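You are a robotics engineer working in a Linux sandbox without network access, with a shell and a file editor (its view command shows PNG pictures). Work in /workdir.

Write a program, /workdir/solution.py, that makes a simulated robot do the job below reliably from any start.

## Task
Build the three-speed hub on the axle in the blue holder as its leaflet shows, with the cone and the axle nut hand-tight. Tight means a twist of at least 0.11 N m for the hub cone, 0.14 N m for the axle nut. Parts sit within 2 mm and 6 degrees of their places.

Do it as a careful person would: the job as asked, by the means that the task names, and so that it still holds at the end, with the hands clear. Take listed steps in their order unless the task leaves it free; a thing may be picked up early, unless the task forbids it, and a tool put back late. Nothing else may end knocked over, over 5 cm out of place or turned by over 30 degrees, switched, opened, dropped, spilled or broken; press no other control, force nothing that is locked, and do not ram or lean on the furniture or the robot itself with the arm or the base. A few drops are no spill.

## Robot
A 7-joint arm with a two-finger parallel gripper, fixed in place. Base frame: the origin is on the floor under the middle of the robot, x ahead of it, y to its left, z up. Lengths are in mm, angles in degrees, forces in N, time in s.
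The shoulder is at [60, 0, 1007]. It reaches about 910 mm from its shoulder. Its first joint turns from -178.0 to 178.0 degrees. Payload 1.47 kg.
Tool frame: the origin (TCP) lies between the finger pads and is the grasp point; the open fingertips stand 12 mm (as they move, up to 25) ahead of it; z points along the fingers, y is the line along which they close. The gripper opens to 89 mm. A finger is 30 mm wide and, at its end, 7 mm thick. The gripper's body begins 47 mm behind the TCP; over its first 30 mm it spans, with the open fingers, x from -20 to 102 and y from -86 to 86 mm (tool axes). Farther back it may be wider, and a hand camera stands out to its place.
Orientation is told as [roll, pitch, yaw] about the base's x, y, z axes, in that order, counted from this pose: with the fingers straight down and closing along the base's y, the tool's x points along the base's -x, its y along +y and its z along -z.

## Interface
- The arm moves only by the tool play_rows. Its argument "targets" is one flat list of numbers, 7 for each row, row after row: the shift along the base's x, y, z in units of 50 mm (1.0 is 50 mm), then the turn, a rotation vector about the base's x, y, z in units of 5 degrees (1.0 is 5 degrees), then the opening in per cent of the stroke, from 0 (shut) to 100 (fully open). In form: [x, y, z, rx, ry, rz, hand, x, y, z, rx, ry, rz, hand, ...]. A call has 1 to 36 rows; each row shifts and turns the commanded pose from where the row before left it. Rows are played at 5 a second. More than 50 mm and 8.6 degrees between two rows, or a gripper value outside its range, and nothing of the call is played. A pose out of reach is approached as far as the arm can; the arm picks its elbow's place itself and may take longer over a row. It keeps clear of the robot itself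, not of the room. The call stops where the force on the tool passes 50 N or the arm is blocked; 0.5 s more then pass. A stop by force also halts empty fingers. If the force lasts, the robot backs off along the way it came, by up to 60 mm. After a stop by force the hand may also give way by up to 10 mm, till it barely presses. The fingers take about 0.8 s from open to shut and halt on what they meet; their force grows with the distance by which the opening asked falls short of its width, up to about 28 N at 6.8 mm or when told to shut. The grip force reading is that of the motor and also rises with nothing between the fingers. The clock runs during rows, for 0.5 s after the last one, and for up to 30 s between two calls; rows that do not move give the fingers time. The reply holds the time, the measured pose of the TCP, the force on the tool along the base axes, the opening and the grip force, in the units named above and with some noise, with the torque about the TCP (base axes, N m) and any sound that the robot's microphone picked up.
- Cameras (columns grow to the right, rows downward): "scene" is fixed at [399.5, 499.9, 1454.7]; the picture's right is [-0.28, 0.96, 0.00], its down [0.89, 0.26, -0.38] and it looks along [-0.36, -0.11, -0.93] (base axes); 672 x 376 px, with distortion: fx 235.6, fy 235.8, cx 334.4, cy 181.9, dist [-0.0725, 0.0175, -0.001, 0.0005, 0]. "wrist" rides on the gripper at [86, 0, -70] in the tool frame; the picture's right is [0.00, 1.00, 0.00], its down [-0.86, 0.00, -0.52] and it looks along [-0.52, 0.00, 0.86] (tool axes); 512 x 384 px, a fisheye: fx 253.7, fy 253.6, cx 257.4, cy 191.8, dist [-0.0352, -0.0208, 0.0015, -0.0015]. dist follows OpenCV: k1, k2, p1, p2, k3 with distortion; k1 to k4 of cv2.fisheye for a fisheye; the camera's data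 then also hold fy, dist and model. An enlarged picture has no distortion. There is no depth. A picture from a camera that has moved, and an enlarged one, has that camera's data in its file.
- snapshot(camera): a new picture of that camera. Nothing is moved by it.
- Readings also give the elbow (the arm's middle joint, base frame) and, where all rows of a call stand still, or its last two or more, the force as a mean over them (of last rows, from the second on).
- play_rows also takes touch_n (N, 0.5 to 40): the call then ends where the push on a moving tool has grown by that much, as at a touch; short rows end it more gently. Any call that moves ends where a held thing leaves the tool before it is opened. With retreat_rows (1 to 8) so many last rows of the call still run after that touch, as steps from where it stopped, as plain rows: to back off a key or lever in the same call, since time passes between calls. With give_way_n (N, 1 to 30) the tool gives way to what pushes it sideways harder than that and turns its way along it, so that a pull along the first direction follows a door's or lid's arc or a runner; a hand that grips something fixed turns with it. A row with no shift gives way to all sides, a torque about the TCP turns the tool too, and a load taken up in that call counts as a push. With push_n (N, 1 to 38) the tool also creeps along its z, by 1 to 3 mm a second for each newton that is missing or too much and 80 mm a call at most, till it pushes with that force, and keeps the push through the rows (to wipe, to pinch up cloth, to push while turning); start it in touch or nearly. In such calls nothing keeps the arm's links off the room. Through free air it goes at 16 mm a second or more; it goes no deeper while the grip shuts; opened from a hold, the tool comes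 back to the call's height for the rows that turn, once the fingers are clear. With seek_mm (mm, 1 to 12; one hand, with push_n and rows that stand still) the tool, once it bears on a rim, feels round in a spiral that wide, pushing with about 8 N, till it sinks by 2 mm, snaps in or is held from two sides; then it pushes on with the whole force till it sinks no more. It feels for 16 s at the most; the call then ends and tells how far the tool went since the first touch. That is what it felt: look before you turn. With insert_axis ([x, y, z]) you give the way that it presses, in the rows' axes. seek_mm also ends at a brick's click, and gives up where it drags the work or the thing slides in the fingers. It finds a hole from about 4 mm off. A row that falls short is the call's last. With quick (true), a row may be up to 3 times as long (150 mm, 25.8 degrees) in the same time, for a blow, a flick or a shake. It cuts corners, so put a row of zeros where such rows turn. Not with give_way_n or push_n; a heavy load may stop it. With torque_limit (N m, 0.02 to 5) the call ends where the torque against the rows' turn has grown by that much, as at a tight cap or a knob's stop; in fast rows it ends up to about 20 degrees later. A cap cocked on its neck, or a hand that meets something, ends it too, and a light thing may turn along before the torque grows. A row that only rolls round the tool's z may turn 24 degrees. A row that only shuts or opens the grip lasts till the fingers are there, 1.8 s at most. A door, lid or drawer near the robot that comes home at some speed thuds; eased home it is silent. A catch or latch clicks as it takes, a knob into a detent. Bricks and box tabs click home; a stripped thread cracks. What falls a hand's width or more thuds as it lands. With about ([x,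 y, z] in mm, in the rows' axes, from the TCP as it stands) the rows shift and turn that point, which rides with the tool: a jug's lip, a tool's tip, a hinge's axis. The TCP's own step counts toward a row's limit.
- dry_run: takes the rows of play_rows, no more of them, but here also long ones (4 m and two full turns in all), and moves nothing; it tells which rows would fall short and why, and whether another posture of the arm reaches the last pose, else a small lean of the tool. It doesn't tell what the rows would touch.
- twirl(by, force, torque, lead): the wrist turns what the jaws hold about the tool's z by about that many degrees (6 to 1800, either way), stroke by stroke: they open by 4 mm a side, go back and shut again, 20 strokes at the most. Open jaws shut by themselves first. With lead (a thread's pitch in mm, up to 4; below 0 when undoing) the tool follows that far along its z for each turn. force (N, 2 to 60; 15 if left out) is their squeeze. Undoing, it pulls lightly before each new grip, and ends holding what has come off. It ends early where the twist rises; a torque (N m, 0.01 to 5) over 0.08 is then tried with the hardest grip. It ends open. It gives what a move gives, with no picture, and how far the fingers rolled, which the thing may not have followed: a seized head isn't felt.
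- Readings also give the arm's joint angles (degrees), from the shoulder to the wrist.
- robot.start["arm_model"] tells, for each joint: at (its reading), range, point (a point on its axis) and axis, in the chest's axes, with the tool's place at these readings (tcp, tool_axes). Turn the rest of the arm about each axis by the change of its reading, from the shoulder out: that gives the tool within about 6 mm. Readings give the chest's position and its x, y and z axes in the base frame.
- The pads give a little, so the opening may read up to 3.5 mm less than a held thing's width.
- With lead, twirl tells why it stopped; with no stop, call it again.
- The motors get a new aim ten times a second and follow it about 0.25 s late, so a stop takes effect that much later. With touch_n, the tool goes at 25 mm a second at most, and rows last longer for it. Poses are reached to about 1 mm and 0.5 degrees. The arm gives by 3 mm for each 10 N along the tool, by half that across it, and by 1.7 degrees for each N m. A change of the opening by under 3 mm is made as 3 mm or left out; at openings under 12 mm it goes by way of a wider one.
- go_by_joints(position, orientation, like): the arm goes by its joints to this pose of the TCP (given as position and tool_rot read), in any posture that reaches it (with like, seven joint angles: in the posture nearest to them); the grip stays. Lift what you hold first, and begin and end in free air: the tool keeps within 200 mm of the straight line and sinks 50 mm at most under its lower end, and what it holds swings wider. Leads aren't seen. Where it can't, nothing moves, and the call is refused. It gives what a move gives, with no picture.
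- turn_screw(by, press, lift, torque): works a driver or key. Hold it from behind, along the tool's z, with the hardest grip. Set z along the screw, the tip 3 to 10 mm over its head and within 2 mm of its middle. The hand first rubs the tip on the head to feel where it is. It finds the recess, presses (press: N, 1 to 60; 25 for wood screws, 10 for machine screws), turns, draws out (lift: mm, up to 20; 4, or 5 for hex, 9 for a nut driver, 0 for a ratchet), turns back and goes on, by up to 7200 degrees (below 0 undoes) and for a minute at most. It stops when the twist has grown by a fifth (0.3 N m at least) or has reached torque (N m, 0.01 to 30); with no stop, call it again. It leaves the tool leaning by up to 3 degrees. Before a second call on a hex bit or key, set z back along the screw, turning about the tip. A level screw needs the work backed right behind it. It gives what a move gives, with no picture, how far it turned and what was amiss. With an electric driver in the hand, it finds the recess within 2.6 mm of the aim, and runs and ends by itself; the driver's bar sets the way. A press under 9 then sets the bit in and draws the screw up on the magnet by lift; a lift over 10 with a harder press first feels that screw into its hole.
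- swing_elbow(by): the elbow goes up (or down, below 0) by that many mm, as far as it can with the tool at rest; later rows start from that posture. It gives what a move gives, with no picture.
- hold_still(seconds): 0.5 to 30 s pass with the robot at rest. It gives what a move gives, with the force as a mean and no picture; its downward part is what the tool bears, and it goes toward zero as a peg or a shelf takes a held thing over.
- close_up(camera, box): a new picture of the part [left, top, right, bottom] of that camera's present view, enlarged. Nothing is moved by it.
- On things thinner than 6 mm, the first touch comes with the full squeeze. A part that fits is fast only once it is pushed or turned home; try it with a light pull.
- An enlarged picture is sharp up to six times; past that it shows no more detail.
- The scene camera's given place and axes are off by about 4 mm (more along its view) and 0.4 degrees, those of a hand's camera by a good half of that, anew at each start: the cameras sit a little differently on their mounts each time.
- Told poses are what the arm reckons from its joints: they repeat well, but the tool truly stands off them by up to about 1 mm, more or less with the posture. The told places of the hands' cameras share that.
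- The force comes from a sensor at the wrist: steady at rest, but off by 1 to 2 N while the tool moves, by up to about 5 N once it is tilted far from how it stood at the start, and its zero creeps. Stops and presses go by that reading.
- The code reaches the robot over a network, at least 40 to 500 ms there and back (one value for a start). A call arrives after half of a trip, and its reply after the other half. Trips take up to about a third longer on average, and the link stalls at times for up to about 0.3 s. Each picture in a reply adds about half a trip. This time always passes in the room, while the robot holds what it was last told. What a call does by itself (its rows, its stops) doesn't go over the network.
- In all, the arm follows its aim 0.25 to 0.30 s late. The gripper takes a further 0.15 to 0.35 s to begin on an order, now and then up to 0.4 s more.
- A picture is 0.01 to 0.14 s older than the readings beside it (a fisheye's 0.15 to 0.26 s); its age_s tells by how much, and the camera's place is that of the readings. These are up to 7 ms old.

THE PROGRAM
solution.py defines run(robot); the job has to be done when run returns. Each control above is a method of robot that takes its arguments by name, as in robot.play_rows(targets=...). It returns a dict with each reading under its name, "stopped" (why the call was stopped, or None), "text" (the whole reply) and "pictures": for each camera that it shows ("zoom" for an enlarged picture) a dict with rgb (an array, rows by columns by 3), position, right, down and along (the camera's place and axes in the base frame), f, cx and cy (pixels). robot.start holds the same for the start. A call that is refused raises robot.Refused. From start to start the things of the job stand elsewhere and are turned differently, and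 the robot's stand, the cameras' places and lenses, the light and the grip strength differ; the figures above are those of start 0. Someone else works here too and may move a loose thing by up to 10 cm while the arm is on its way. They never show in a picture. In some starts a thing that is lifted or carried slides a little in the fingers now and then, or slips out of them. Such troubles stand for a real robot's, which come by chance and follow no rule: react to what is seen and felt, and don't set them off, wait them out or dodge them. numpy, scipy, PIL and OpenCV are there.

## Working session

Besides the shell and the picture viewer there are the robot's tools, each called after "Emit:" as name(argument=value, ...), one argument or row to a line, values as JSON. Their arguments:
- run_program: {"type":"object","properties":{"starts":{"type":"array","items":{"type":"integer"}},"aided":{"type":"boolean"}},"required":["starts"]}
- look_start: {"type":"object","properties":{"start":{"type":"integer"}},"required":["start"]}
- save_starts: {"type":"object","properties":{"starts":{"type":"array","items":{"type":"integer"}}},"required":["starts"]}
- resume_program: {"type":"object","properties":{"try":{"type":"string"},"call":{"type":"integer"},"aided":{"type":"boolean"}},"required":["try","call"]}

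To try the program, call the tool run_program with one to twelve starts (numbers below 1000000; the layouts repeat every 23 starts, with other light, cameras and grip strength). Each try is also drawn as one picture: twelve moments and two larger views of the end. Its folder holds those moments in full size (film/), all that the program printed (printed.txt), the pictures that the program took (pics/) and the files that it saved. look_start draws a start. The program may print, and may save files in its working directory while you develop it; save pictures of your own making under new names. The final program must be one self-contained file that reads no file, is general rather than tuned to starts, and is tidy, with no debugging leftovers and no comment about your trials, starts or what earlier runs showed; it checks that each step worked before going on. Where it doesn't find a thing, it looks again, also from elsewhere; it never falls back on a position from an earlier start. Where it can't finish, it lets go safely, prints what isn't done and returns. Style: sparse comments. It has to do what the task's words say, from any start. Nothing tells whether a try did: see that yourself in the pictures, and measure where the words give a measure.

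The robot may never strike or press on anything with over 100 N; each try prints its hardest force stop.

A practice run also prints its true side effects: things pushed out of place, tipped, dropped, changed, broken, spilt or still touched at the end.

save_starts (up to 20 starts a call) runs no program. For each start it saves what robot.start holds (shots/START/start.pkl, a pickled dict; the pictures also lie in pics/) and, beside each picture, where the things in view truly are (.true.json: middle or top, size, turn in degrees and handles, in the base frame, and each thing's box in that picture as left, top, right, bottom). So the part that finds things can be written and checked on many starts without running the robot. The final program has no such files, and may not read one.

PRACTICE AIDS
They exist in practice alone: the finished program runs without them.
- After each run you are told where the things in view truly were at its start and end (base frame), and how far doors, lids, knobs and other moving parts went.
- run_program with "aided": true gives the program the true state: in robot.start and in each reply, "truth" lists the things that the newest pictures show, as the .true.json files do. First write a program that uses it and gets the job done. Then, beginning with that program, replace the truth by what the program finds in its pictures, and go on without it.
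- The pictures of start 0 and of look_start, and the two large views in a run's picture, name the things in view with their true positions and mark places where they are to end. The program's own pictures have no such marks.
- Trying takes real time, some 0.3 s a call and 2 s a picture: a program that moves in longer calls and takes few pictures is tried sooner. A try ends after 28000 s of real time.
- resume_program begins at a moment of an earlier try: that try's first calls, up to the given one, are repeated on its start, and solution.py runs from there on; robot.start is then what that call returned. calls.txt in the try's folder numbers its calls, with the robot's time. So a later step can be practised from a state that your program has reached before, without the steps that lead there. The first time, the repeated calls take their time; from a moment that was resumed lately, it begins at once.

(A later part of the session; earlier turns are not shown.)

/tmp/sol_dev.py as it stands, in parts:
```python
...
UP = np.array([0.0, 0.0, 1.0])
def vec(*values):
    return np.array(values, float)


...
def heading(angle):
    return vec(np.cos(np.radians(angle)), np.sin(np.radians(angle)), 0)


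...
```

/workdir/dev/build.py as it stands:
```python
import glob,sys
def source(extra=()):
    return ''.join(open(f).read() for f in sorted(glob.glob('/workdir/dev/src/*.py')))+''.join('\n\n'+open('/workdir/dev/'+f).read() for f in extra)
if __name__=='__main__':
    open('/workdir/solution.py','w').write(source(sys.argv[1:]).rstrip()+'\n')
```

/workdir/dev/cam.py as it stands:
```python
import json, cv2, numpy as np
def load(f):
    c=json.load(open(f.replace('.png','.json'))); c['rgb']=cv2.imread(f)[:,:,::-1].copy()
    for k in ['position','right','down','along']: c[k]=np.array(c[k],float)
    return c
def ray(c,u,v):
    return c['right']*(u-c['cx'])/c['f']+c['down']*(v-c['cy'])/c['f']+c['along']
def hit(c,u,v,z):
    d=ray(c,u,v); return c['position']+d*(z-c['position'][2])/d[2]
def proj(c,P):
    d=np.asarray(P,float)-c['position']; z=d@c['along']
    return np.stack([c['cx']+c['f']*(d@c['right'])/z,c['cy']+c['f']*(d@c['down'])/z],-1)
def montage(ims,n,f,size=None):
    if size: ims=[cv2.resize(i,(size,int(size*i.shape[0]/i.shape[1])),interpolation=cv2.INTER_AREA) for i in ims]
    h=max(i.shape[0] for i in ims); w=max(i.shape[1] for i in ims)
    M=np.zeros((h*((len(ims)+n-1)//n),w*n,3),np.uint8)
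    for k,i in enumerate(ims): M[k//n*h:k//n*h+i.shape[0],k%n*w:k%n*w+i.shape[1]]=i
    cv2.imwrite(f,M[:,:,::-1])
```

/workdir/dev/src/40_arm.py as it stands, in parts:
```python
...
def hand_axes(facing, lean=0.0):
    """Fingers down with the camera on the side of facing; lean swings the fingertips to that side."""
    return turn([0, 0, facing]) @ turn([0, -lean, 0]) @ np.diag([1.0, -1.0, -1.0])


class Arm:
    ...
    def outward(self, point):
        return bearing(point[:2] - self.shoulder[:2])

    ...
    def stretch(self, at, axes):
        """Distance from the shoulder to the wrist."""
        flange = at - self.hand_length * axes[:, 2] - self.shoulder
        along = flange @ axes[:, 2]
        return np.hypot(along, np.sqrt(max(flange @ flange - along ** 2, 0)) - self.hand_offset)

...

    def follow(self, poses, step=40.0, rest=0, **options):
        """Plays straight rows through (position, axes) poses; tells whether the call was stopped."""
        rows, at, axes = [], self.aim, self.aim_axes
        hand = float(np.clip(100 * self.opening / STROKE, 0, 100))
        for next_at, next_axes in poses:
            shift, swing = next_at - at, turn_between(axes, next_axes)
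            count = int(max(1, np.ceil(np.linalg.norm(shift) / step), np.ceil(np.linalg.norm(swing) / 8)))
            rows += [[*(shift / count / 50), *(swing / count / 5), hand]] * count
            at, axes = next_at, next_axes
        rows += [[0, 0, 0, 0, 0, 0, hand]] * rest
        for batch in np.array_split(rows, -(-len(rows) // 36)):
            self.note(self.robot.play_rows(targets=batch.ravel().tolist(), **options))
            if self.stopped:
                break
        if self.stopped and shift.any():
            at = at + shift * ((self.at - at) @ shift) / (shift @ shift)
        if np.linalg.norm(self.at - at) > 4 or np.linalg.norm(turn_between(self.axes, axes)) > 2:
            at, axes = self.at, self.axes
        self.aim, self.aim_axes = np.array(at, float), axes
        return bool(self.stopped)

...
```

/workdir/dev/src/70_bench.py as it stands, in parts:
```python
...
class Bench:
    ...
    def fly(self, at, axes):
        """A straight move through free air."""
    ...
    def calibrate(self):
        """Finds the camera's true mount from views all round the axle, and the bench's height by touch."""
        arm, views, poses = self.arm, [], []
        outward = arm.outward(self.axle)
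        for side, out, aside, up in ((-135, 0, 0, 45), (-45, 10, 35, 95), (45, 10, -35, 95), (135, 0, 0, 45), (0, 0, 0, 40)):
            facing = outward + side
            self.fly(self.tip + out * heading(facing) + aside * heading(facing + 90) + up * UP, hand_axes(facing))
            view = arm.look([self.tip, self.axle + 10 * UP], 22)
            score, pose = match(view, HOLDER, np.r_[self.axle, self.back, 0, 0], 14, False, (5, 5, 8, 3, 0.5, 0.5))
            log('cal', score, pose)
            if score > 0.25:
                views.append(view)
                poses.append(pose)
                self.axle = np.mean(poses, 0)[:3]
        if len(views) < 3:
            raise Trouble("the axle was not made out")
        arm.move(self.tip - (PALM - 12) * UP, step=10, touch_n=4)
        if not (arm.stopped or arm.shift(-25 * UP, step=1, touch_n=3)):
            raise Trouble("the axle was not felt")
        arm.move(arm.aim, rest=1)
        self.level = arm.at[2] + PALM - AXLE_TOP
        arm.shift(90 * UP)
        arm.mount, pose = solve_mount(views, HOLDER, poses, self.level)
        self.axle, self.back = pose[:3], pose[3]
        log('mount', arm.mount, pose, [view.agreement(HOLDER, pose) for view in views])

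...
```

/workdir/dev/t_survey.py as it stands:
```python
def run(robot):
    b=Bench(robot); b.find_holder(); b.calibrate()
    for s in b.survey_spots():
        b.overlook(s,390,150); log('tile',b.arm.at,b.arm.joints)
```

View /tmp/a.png

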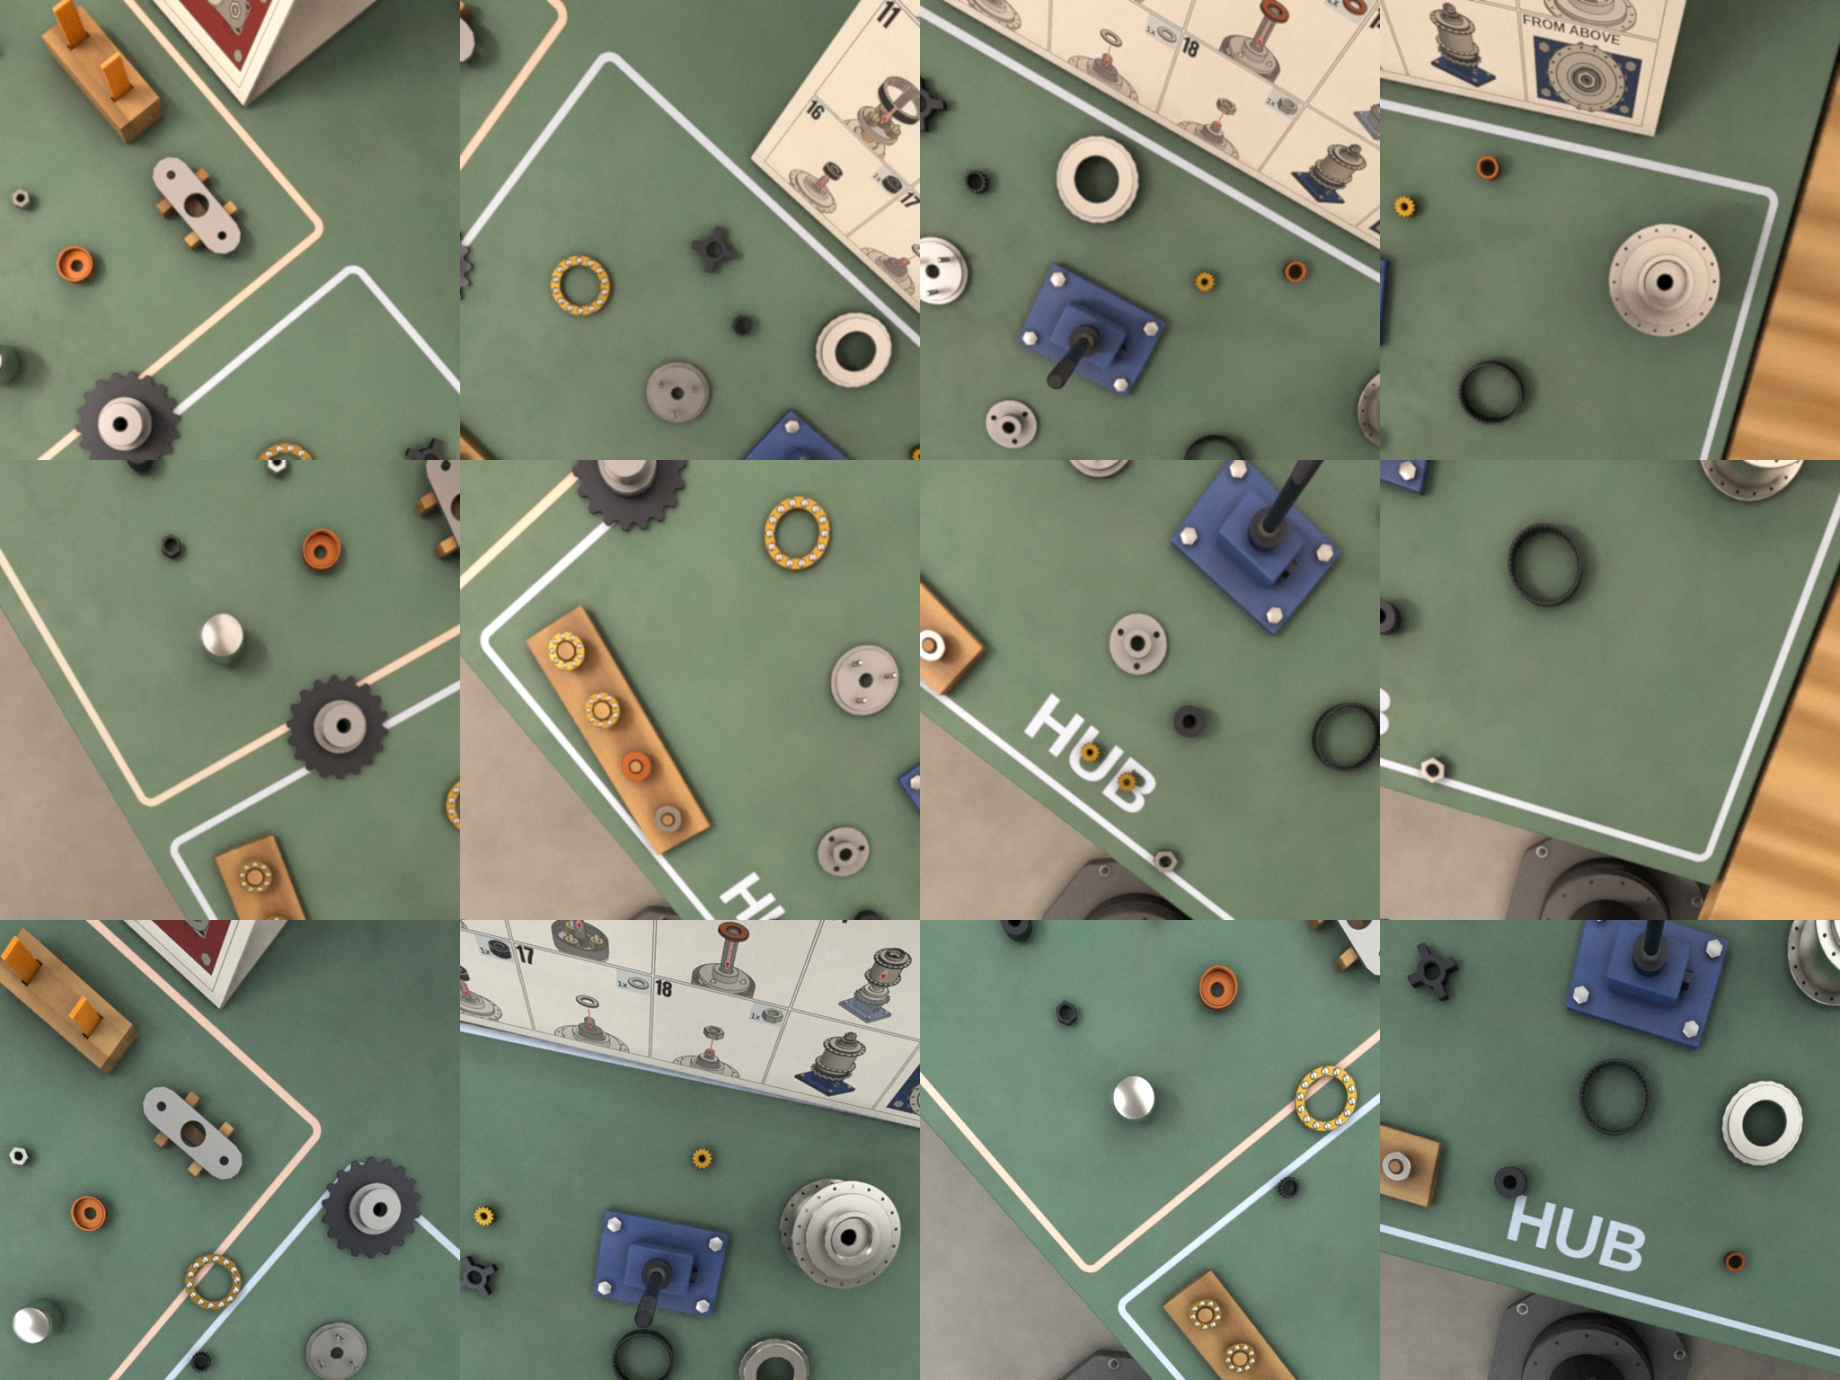

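```bash
cd /workdir/dev; echo $PYTHONPATH; python3 - <<'E'
import re
s=open('src/70_bench.py').read()
s=s.replace("""            self.fly(self.tip + out * heading(facing) + aside * heading(facing + 90) + up * UP, hand_axes(facing))
""","""            at = self.tip + out * heading(facing) + aside * heading(facing + 90) + up * UP
            self.fly(arm.within_reach(at, hand_axes(facing)), hand_axes(facing))
""")
open('src/70_bench.py','w').write(s)
s=open('src/40_arm.py').read()
s=s.replace("""    def follow(self, poses""","""    def within_reach(self, at, axes):
        while self.stretch(at, axes) > self.span - 12:
            at = at - 3 * heading(self.outward(at))
        return at

    def follow(self, poses""")
open('src/40_arm.py','w').write(s)
E
python3 build.py t_survey.py; cat > /usr/local/bin/py 2>/dev/null <<'E'
#!/bin/bash
PYTHONPATH=$PYTHONPATH:/workdir/dev exec python3 "$@"
E
chmod +x /usr/local/bin/py; which py; python3 - <<'E'
import pickle,sys
sys.path.insert(0,'/workdir/dev')
from lib import *
class R: pass
r=R(); r.start=pickle.load(open('/workdir/shots/2/start.pkl','rb'))
a=Arm(r); print(a.span,a.hand_length,a.hand_offset,a.shoulder)
tip=vec(711,54,891+5); o=a.outward(tip)
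for side, out, aside, up in ((-135, 0, 0, 45), (-45, 10, 35, 95), (45, 10, -35, 95), (135, 0, 0, 45), (0, 0, 0, 40)):
    f=o+side; at=tip + out * heading(f) + aside * heading(f + 90) + up * UP
    print(a.stretch(at,hand_axes(f)))
E
```

```text
648.8356987746506 246.80149 75.9631788024955 [  60.1    0.  1006.9]
604.8586361334881
651.5101913871428
651.5101913871426
604.8586361334881
603.3820968551049bash: /usr/local/bin/py: No such file or directory
chmod: cannot access '/usr/local/bin/py': No such file or directory
which: no py in (/usr/local/sbin:/usr/local/bin:/usr/sbin:/usr/bin:/sbin:/bin)
```

Emit:
run_program(
  starts=[2,8,9,10,11,12,13,14],
)

```text
start 2: the program ran to its end; ended at 69 s after 33 calls; force stops 0; side effects: none; picture: runs/011_start2/film.png
truly, at the start (base frame, mm): small ball cage middle [452.0, 82.0, 761.0], turned -53.0 degrees; sprocket driver middle [536.0, 136.0, 753.0], turned -114.0 degrees; large ball cage middle [346.0, 198.0, 743.0], turned 92.0 degrees; ball ring middle [688.0, 164.0, 747.0], turned 110.0 degrees; clutch sleeve middle [661.0, 311.0, 745.0], turned 132.0 degrees; sliding clutch middle [608.0, 76.0, 744.0], turned -109.0 degrees; planet carrier middle [597.0, 230.0, 751.0], turned -129.0 degrees; sun gear middle [460.0, 214.0, 744.0], turned 169.0 degrees; gear ring middle [779.0, -51.0, 746.0], turned 2.0 degrees; carrier cover middle [720.0, -108.0, 745.0], turned 40.0 degrees; thrust washer middle [508.0, 9.0, 760.0], turned -53.0 degrees; hub shell middle [848.0, -160.0, 774.0], turned -118.0 degrees; small ball cage middle [480.0, 45.0, 761.0], turned -53.0 degrees; lock washer middle [536.0, -28.0, 760.0], turned -53.0 degrees; hub cone middle [839.0, 91.0, 747.0], turned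 16.0 degrees; long peg board middle [494.0, 27.0, 751.0], turned -53.0 degrees
truly, at the end (base frame, mm): small ball cage middle [452.0, 82.0, 761.0], turned -53.0 degrees; sprocket driver middle [536.0, 136.0, 753.0], turned -114.0 degrees; large ball cage middle [346.0, 198.0, 743.0], turned 92.0 degrees; ball ring middle [688.0, 164.0, 747.0], turned 110.0 degrees; clutch sleeve middle [661.0, 311.0, 745.0], turned 132.0 degrees; sliding clutch middle [608.0, 76.0, 744.0], turned -109.0 degrees; planet carrier middle [597.0, 230.0, 751.0], turned -129.0 degrees; sun gear middle [460.0, 214.0, 744.0], turned 169.0 degrees; planet gear middle [645.0, 10.0, 744.0], turned -71.0 degrees; planet gear middle [694.0, -162.0, 744.0], turned -152.0 degrees; planet gear middle [808.0, 15.0, 744.0], turned -119.0 degrees; gear ring middle [779.0, -51.0, 746.0], turned 2.0 degrees; carrier cover middle [720.0, -108.0, 745.0], turned 40.0 degrees; thrust washer middle [508.0, 9.0, 760.0], turned -53.0 degrees; hub shell middle [848.0, -160.0, 774.0], turned -118.0 degrees; small ball cage middle [480.0, 45.0, 761.0], turned -53.0 degrees

start 8: the program ran to its end; ended at 65 s after 33 calls; force stops 0; side effects: none; picture: runs/011_start8/film.png
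truly, at the start (base frame, mm): small ball cage middle [567.0, 42.0, 761.0], turned -134.0 degrees; sprocket driver middle [673.0, -35.0, 753.0], turned 176.0 degrees; large ball cage middle [361.0, -144.0, 743.0], turned -117.0 degrees; ball ring middle [626.0, -279.0, 747.0], turned 137.0 degrees; sliding clutch middle [704.0, 68.0, 744.0], turned 140.0 degrees; planet carrier middle [774.0, -103.0, 751.0], turned 136.0 degrees; planet gear middle [333.0, -392.0, 744.0], turned -141.0 degrees; planet gear middle [395.0, -227.0, 744.0], turned -142.0 degrees; planet gear middle [309.0, -323.0, 744.0], turned 35.0 degrees; gear ring middle [264.0, -373.0, 746.0], turned -104.0 degrees; carrier cover middle [445.0, -182.0, 745.0], turned -179.0 degrees; thrust washer middle [503.0, -24.0, 760.0], turned -134.0 degrees; hub shell middle [403.0, -426.0, 774.0], turned 13.0 degrees; small ball cage middle [535.0, 9.0, 761.0], turned -134.0 degrees; lock washer middle [471.0, -57.0, 760.0], turned -134.0 degrees; hub cone middle [437.0, -550.0, 747.0], turned 32.0 degrees
truly, at the end (base frame, mm): small ball cage middle [567.0, 42.0, 761.0], turned -134.0 degrees; sprocket driver middle [673.0, -35.0, 753.0], turned 176.0 degrees; large ball cage middle [361.0, -144.0, 743.0], turned -117.0 degrees; ball ring middle [626.0, -279.0, 747.0], turned 137.0 degrees; clutch sleeve middle [871.0, -143.0, 745.0], turned 88.0 degrees; sliding clutch middle [704.0, 68.0, 744.0], turned 140.0 degrees; planet carrier middle [774.0, -103.0, 751.0], turned 136.0 degrees; sun gear middle [541.0, -63.0, 744.0], turned 35.0 degrees; planet gear middle [333.0, -392.0, 744.0], turned -141.0 degrees; planet gear middle [395.0, -227.0, 744.0], turned -142.0 degrees; planet gear middle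 [309.0, -323.0, 744.0], turned 35.0 degrees; gear ring middle [264.0, -373.0, 746.0], turned -104.0 degrees; carrier cover middle [445.0, -182.0, 745.0], turned -179.0 degrees; thrust washer middle [503.0, -24.0, 760.0], turned -134.0 degrees; hub shell middle [403.0, -426.0, 774.0], turned 13.0 degrees; small ball cage middle [535.0, 9.0, 761.0], turned -134.0 degrees

start 9: the program ran to its end; ended at 69 s after 33 calls; force stops 0; side effects: none; picture: runs/011_start9/film.png
truly, at the start (base frame, mm): small ball cage middle [579.0, 46.0, 761.0], turned -135.0 degrees; sprocket driver middle [759.0, -42.0, 753.0], turned -153.0 degrees; large ball cage middle [580.0, -104.0, 743.0], turned -173.0 degrees; ball ring middle [700.0, 138.0, 747.0], turned -5.0 degrees; clutch sleeve middle [492.0, -165.0, 745.0], turned -105.0 degrees; sliding clutch middle [582.0, -306.0, 744.0], turned -120.0 degrees; planet carrier middle [844.0, -107.0, 751.0], turned 169.0 degrees; planet gear middle [441.0, -173.0, 744.0], turned 164.0 degrees; planet gear middle [526.0, -137.0, 744.0], turned 113.0 degrees; planet gear middle [420.0, -201.0, 744.0], turned 75.0 degrees; gear ring middle [341.0, -230.0, 746.0], turned 65.0 degrees; carrier cover middle [666.0, -240.0, 745.0], turned 81.0 degrees; thrust washer middle [514.0, -20.0, 760.0], turned -135.0 degrees; hub shell middle [368.0, -377.0, 774.0], turned -162.0 degrees; small ball cage middle [547.0, 13.0, 761.0], turned -135.0 degrees; lock washer middle [482.0, -52.0, 760.0], turned -135.0 degrees
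truly, at the end (base frame, mm): small ball cage middle [579.0, 46.0, 761.0], turned -135.0 degrees; sprocket driver middle [759.0, -42.0, 753.0], turned -153.0 degrees; large ball cage middle [580.0, -104.0, 743.0], turned -173.0 degrees; ball ring middle [700.0, 138.0, 747.0], turned -5.0 degrees; clutch sleeve middle [492.0, -165.0, 745.0], turned -105.0 degrees; sliding clutch middle [582.0, -306.0, 744.0], turned -120.0 degrees; planet carrier middle [844.0, -107.0, 751.0], turned 169.0 degrees; sun gear middle [741.0, 51.0, 744.0], turned 146.0 degrees; planet gear middle [441.0, -173.0, 744.0], turned 164.0 degrees; planet gear middle [526.0, -137.0, 744.0], turned 113.0 degrees; planet gear middle [420.0, -201.0, 744.0], turned 75.0 degrees; gear ring middle [341.0, -230.0, 746.0], turned 65.0 degrees; carrier cover middle [666.0, -240.0, 745.0], turned 81.0 degrees; thrust washer middle [514.0, -20.0, 760.0], turned -135.0 degrees; hub shell middle [368.0, -377.0, 774.0], turned -162.0 degrees; small ball cage middle [547.0, 13.0, 761.0], turned -135.0 degrees

start 10: the program ran to its end; ended at 62 s after 33 calls; force stops 0; side effects: none; picture: runs/011_start10/film.png
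truly, at the start (base frame, mm): small ball cage middle [616.0, 97.0, 761.0], turned -135.0 degrees; sprocket driver middle [672.0, -214.0, 753.0], turned 76.0 degrees; large ball cage middle [663.0, -31.0, 743.0], turned 26.0 degrees; ball ring middle [783.0, -37.0, 747.0], turned 42.0 degrees; sliding clutch middle [589.0, -323.0, 744.0], turned -98.0 degrees; planet carrier middle [742.0, 113.0, 751.0], turned 132.0 degrees; sun gear middle [483.0, -155.0, 744.0], turned 6.0 degrees; planet gear middle [208.0, -305.0, 744.0], turned -79.0 degrees; planet gear middle [469.0, -98.0, 744.0], turned 69.0 degrees; planet gear middle [523.0, -141.0, 744.0], turned -73.0 degrees; gear ring middle [422.0, -132.0, 746.0], turned -115.0 degrees; carrier cover middle [734.0, -131.0, 745.0], turned -26.0 degrees; thrust washer middle [551.0, 33.0, 760.0], turned -135.0 degrees; hub shell middle [383.0, -269.0, 774.0], turned -146.0 degrees; small ball cage middle [584.0, 65.0, 761.0], turned -135.0 degrees; lock washer middle [518.0, 0.0, 760.0], turned -135.0 degrees
truly, at the end (base frame, mm): small ball cage middle [616.0, 97.0, 761.0], turned -135.0 degrees; sprocket driver middle [672.0, -214.0, 753.0], turned 76.0 degrees; large ball cage middle [663.0, -31.0, 743.0], turned 26.0 degrees; ball ring middle [783.0, -37.0, 747.0], turned 42.0 degrees; clutch sleeve middle [786.0, 65.0, 745.0], turned -74.0 degrees; sliding clutch middle [589.0, -323.0, 744.0], turned -98.0 degrees; planet carrier middle [742.0, 113.0, 751.0], turned 132.0 degrees; sun gear middle [483.0, -155.0, 744.0], turned 6.0 degrees; planet gear middle [208.0, -305.0, 744.0], turned -79.0 degrees; planet gear middle [523.0, -141.0, 744.0], turned -73.0 degrees; gear ring middle [422.0, -132.0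, 746.0], turned -115.0 degrees; carrier cover middle [734.0, -131.0, 745.0], turned -26.0 degrees; thrust washer middle [551.0, 33.0, 760.0], turned -135.0 degrees; hub shell middle [383.0, -269.0, 774.0], turned -146.0 degrees; small ball cage middle [584.0, 65.0, 761.0], turned -135.0 degrees; lock washer middle [518.0, 0.0, 760.0], turned -135.0 degrees

start 11: the program ran to its end; ended at 58 s after 33 calls; force stops 0; side effects: none; picture: runs/011_start11/film.png
truly, at the start (base frame, mm): small ball cage middle [447.0, 407.0, 761.0], turned -75.0 degrees; sprocket driver middle [434.0, 510.0, 753.0], turned 92.0 degrees; large ball cage middle [704.0, 514.0, 743.0], turned -80.0 degrees; ball ring middle [575.0, 365.0, 747.0], turned -112.0 degrees; clutch sleeve middle [561.0, 428.0, 745.0], turned 26.0 degrees; sliding clutch middle [455.0, 116.0, 744.0], turned 76.0 degrees; planet carrier middle [679.0, 373.0, 751.0], turned 131.0 degrees; sun gear middle [513.0, 484.0, 744.0], turned 73.0 degrees; planet gear middle [443.0, 31.0, 744.0], turned -155.0 degrees; planet gear middle [647.0, 307.0, 744.0], turned -100.0 degrees; planet gear middle [567.0, -36.0, 744.0], turned 24.0 degrees; gear ring middle [684.0, 213.0, 746.0], turned 80.0 degrees; carrier cover middle [547.0, 80.0, 745.0], turned -57.0 degrees; thrust washer middle [471.0, 318.0, 760.0], turned -75.0 degrees; hub shell middle [673.0, -76.0, 774.0], turned 158.0 degrees; small ball cage middle [459.0, 362.0, 761.0], turned -75.0 degrees
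truly, at the end (base frame, mm): small ball cage middle [447.0, 407.0, 761.0], turned -75.0 degrees; sprocket driver middle [434.0, 510.0, 753.0], turned 92.0 degrees; large ball cage middle [704.0, 514.0, 743.0], turned -80.0 degrees; ball ring middle [575.0, 365.0, 747.0], turned -112.0 degrees; clutch sleeve middle [561.0, 428.0, 745.0], turned 26.0 degrees; sliding clutch middle [455.0, 116.0, 744.0], turned 76.0 degrees; planet carrier middle [679.0, 373.0, 751.0], turned 131.0 degrees; sun gear middle [513.0, 484.0, 744.0], turned 73.0 degrees; planet gear middle [443.0, 31.0, 744.0], turned -155.0 degrees; planet gear middle [647.0, 307.0, 744.0], turned -100.0 degrees; planet gear middle [567.0, -36.0, 744.0], turned 24.0 degrees; gear ring middle [684.0, 213.0, 746.0], turned 80.0 degrees; carrier cover middle [547.0, 80.0, 745.0], turned -57.0 degrees; thrust washer middle [471.0, 318.0, 760.0], turned -75.0 degrees; hub shell middle [673.0, -76.0, 774.0], turned 158.0 degrees; small ball cage middle [459.0, 362.0, 761.0], turned -75.0 degrees

start 12: the program ran to its end; ended at 56 s after 33 calls; force stops 0; side effects: none; picture: runs/011_start12/film.png
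truly, at the start (base frame, mm): small ball cage middle [464.0, 547.0, 761.0], turned -87.0 degrees; sprocket driver middle [595.0, 429.0, 753.0], turned 107.0 degrees; large ball cage middle [696.0, 400.0, 743.0], turned -125.0 degrees; ball ring middle [712.0, 238.0, 747.0], turned 20.0 degrees; clutch sleeve middle [584.0, 204.0, 745.0], turned -131.0 degrees; sliding clutch middle [543.0, 130.0, 744.0], turned 20.0 degrees; planet carrier middle [523.0, 655.0, 751.0], turned -89.0 degrees; sun gear middle [719.0, 468.0, 744.0], turned 116.0 degrees; planet gear middle [450.0, 138.0, 744.0], turned 165.0 degrees; gear ring middle [513.0, 251.0, 746.0], turned -142.0 degrees; carrier cover middle [547.0, 335.0, 745.0], turned -13.0 degrees; thrust washer middle [469.0, 455.0, 760.0], turned -87.0 degrees; hub shell middle [689.0, 38.0, 774.0], turned -82.0 degrees; small ball cage middle [466.0, 501.0, 761.0], turned -87.0 degrees; lock washer middle [472.0, 409.0, 760.0], turned -87.0 degrees; hub cone middle [825.0, -5.0, 747.0], turned -166.0 degrees
truly, at the end (base frame, mm): small ball cage middle [464.0, 547.0, 761.0], turned -87.0 degrees; sprocket driver middle [595.0, 429.0, 753.0], turned 107.0 degrees; large ball cage middle [696.0, 400.0, 743.0], turned -125.0 degrees; ball ring middle [712.0, 238.0, 747.0], turned 20.0 degrees; clutch sleeve middle [584.0, 204.0, 745.0], turned -131.0 degrees; sliding clutch middle [543.0, 130.0, 744.0], turned 20.0 degrees; planet carrier middle [523.0, 655.0, 751.0], turned -89.0 degrees; sun gear middle [719.0, 468.0, 744.0], turned 116.0 degrees; planet gear middle [450.0, 138.0, 744.0], turned 165.0 degrees; planet gear middle [511.0, 37.0, 744.0], turned -101.0 degrees; planet gear middle [716.0, 114.0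, 744.0], turned -144.0 degrees; gear ring middle [513.0, 251.0, 746.0], turned -142.0 degrees; carrier cover middle [547.0, 335.0, 745.0], turned -13.0 degrees; thrust washer middle [469.0, 455.0, 760.0], turned -87.0 degrees; hub shell middle [689.0, 38.0, 774.0], turned -82.0 degrees; small ball cage middle [466.0, 501.0, 761.0], turned -87.0 degrees

start 13: the program ran to its end; ended at 55 s after 33 calls; force stops 0; side effects: none; picture: runs/011_start13/film.png
truly, at the start (base frame, mm): small ball cage middle [476.0, 386.0, 761.0], turned -82.0 degrees; sprocket driver middle [639.0, 443.0, 753.0], turned -18.0 degrees; large ball cage middle [553.0, 63.0, 743.0], turned 81.0 degrees; ball ring middle [713.0, 169.0, 747.0], turned -110.0 degrees; clutch sleeve middle [452.0, 196.0, 745.0], turned -50.0 degrees; sliding clutch middle [513.0, -1.0, 744.0], turned -152.0 degrees; planet carrier middle [742.0, 423.0, 751.0], turned -104.0 degrees; planet gear middle [750.0, 100.0, 744.0], turned 64.0 degrees; planet gear middle [609.0, -81.0, 744.0], turned 142.0 degrees; planet gear middle [467.0, 156.0, 744.0], turned -42.0 degrees; gear ring middle [532.0, 172.0, 746.0], turned -91.0 degrees; carrier cover middle [590.0, -17.0, 745.0], turned -123.0 degrees; thrust washer middle [488.0, 295.0, 760.0], turned -82.0 degrees; hub shell middle [725.0, -67.0, 774.0], turned -65.0 degrees; small ball cage middle [482.0, 340.0, 761.0], turned -82.0 degrees; lock washer middle [495.0, 249.0, 760.0], turned -82.0 degrees
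truly, at the end (base frame, mm): small ball cage middle [476.0, 386.0, 761.0], turned -82.0 degrees; sprocket driver middle [639.0, 443.0, 753.0], turned -18.0 degrees; large ball cage middle [553.0, 63.0, 743.0], turned 81.0 degrees; ball ring middle [713.0, 169.0, 747.0], turned -110.0 degrees; sliding clutch middle [513.0, -1.0, 744.0], turned -152.0 degrees; planet carrier middle [742.0, 423.0, 751.0], turned -104.0 degrees; sun gear middle [589.0, 191.0, 744.0], turned -116.0 degrees; planet gear middle [750.0, 100.0, 744.0], turned 64.0 degrees; planet gear middle [609.0, -81.0, 744.0], turned 142.0 degrees; gear ring middle [532.0, 172.0, 746.0], turned -91.0 degrees; carrier cover middle [590.0, -17.0, 745.0], turned -123.0 degrees; thrust washer middle [488.0, 295.0, 760.0], turned -82.0 degrees; hub shell middle [725.0, -67.0, 774.0], turned -65.0 degrees; small ball cage middle [482.0, 340.0, 761.0], turned -82.0 degrees; lock washer middle [495.0, 249.0, 760.0], turned -82.0 degrees; hub cone middle [674.0, 58.0, 747.0], turned -69.0 degrees

start 14: the program ran to its end; ended at 58 s after 33 calls; force stops 0; side effects: none; picture: runs/011_start14/film.png
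truly, at the start (base frame, mm): small ball cage middle [598.0, -374.0, 761.0], turned 173.0 degrees; sprocket driver middle [535.0, -493.0, 753.0], turned -127.0 degrees; large ball cage middle [427.0, -448.0, 743.0], turned -65.0 degrees; ball ring middle [503.0, -619.0, 747.0], turned 114.0 degrees; sliding clutch middle [289.0, -349.0, 744.0], turned -28.0 degrees; planet carrier middle [651.0, -569.0, 751.0], turned -139.0 degrees; planet gear middle [65.0, -600.0, 744.0], turned 64.0 degrees; gear ring middle [142.0, -602.0, 746.0], turned -150.0 degrees; carrier cover middle [56.0, -533.0, 745.0], turned 63.0 degrees; thrust washer middle [507.0, -362.0, 760.0], turned 173.0 degrees; hub shell middle [174.0, -503.0, 774.0], turned -27.0 degrees; small ball cage middle [552.0, -368.0, 761.0], turned 173.0 degrees; lock washer middle [461.0, -357.0, 760.0], turned 173.0 degrees; hub cone middle [280.0, -617.0, 747.0], turned -150.0 degrees; axle nut middle [76.0, -434.0, 744.0], turned -5.0 degrees
truly, at the end (base frame, mm): small ball cage middle [598.0, -374.0, 761.0], turned 173.0 degrees; sprocket driver middle [535.0, -493.0, 753.0], turned -127.0 degrees; large ball cage middle [427.0, -448.0, 743.0], turned -65.0 degrees; ball ring middle [503.0, -619.0, 747.0], turned 114.0 degrees; clutch sleeve middle [404.0, -655.0, 745.0], turned 50.0 degrees; sliding clutch middle [289.0, -349.0, 744.0], turned -28.0 degrees; planet carrier middle [651.0, -569.0, 751.0], turned -139.0 degrees; sun gear middle [337.0, -414.0, 744.0], turned 146.0 degrees; planet gear middle [65.0, -600.0, 744.0], turned 64.0 degrees; planet gear middle [387.0, -384.0, 744.0], turned -110.0 degrees; planet gear middle [272.0, -658.0, 744.0], turned 121.0 degrees; gear ring middle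 [142.0, -602.0, 746.0], turned -150.0 degrees; carrier cover middle [56.0, -533.0, 745.0], turned 63.0 degrees; thrust washer middle [507.0, -362.0, 760.0], turned 173.0 degrees; hub shell middle [174.0, -503.0, 774.0], turned -27.0 degrees; small ball cage middle [552.0, -368.0, 761.0], turned 173.0 degrees
```

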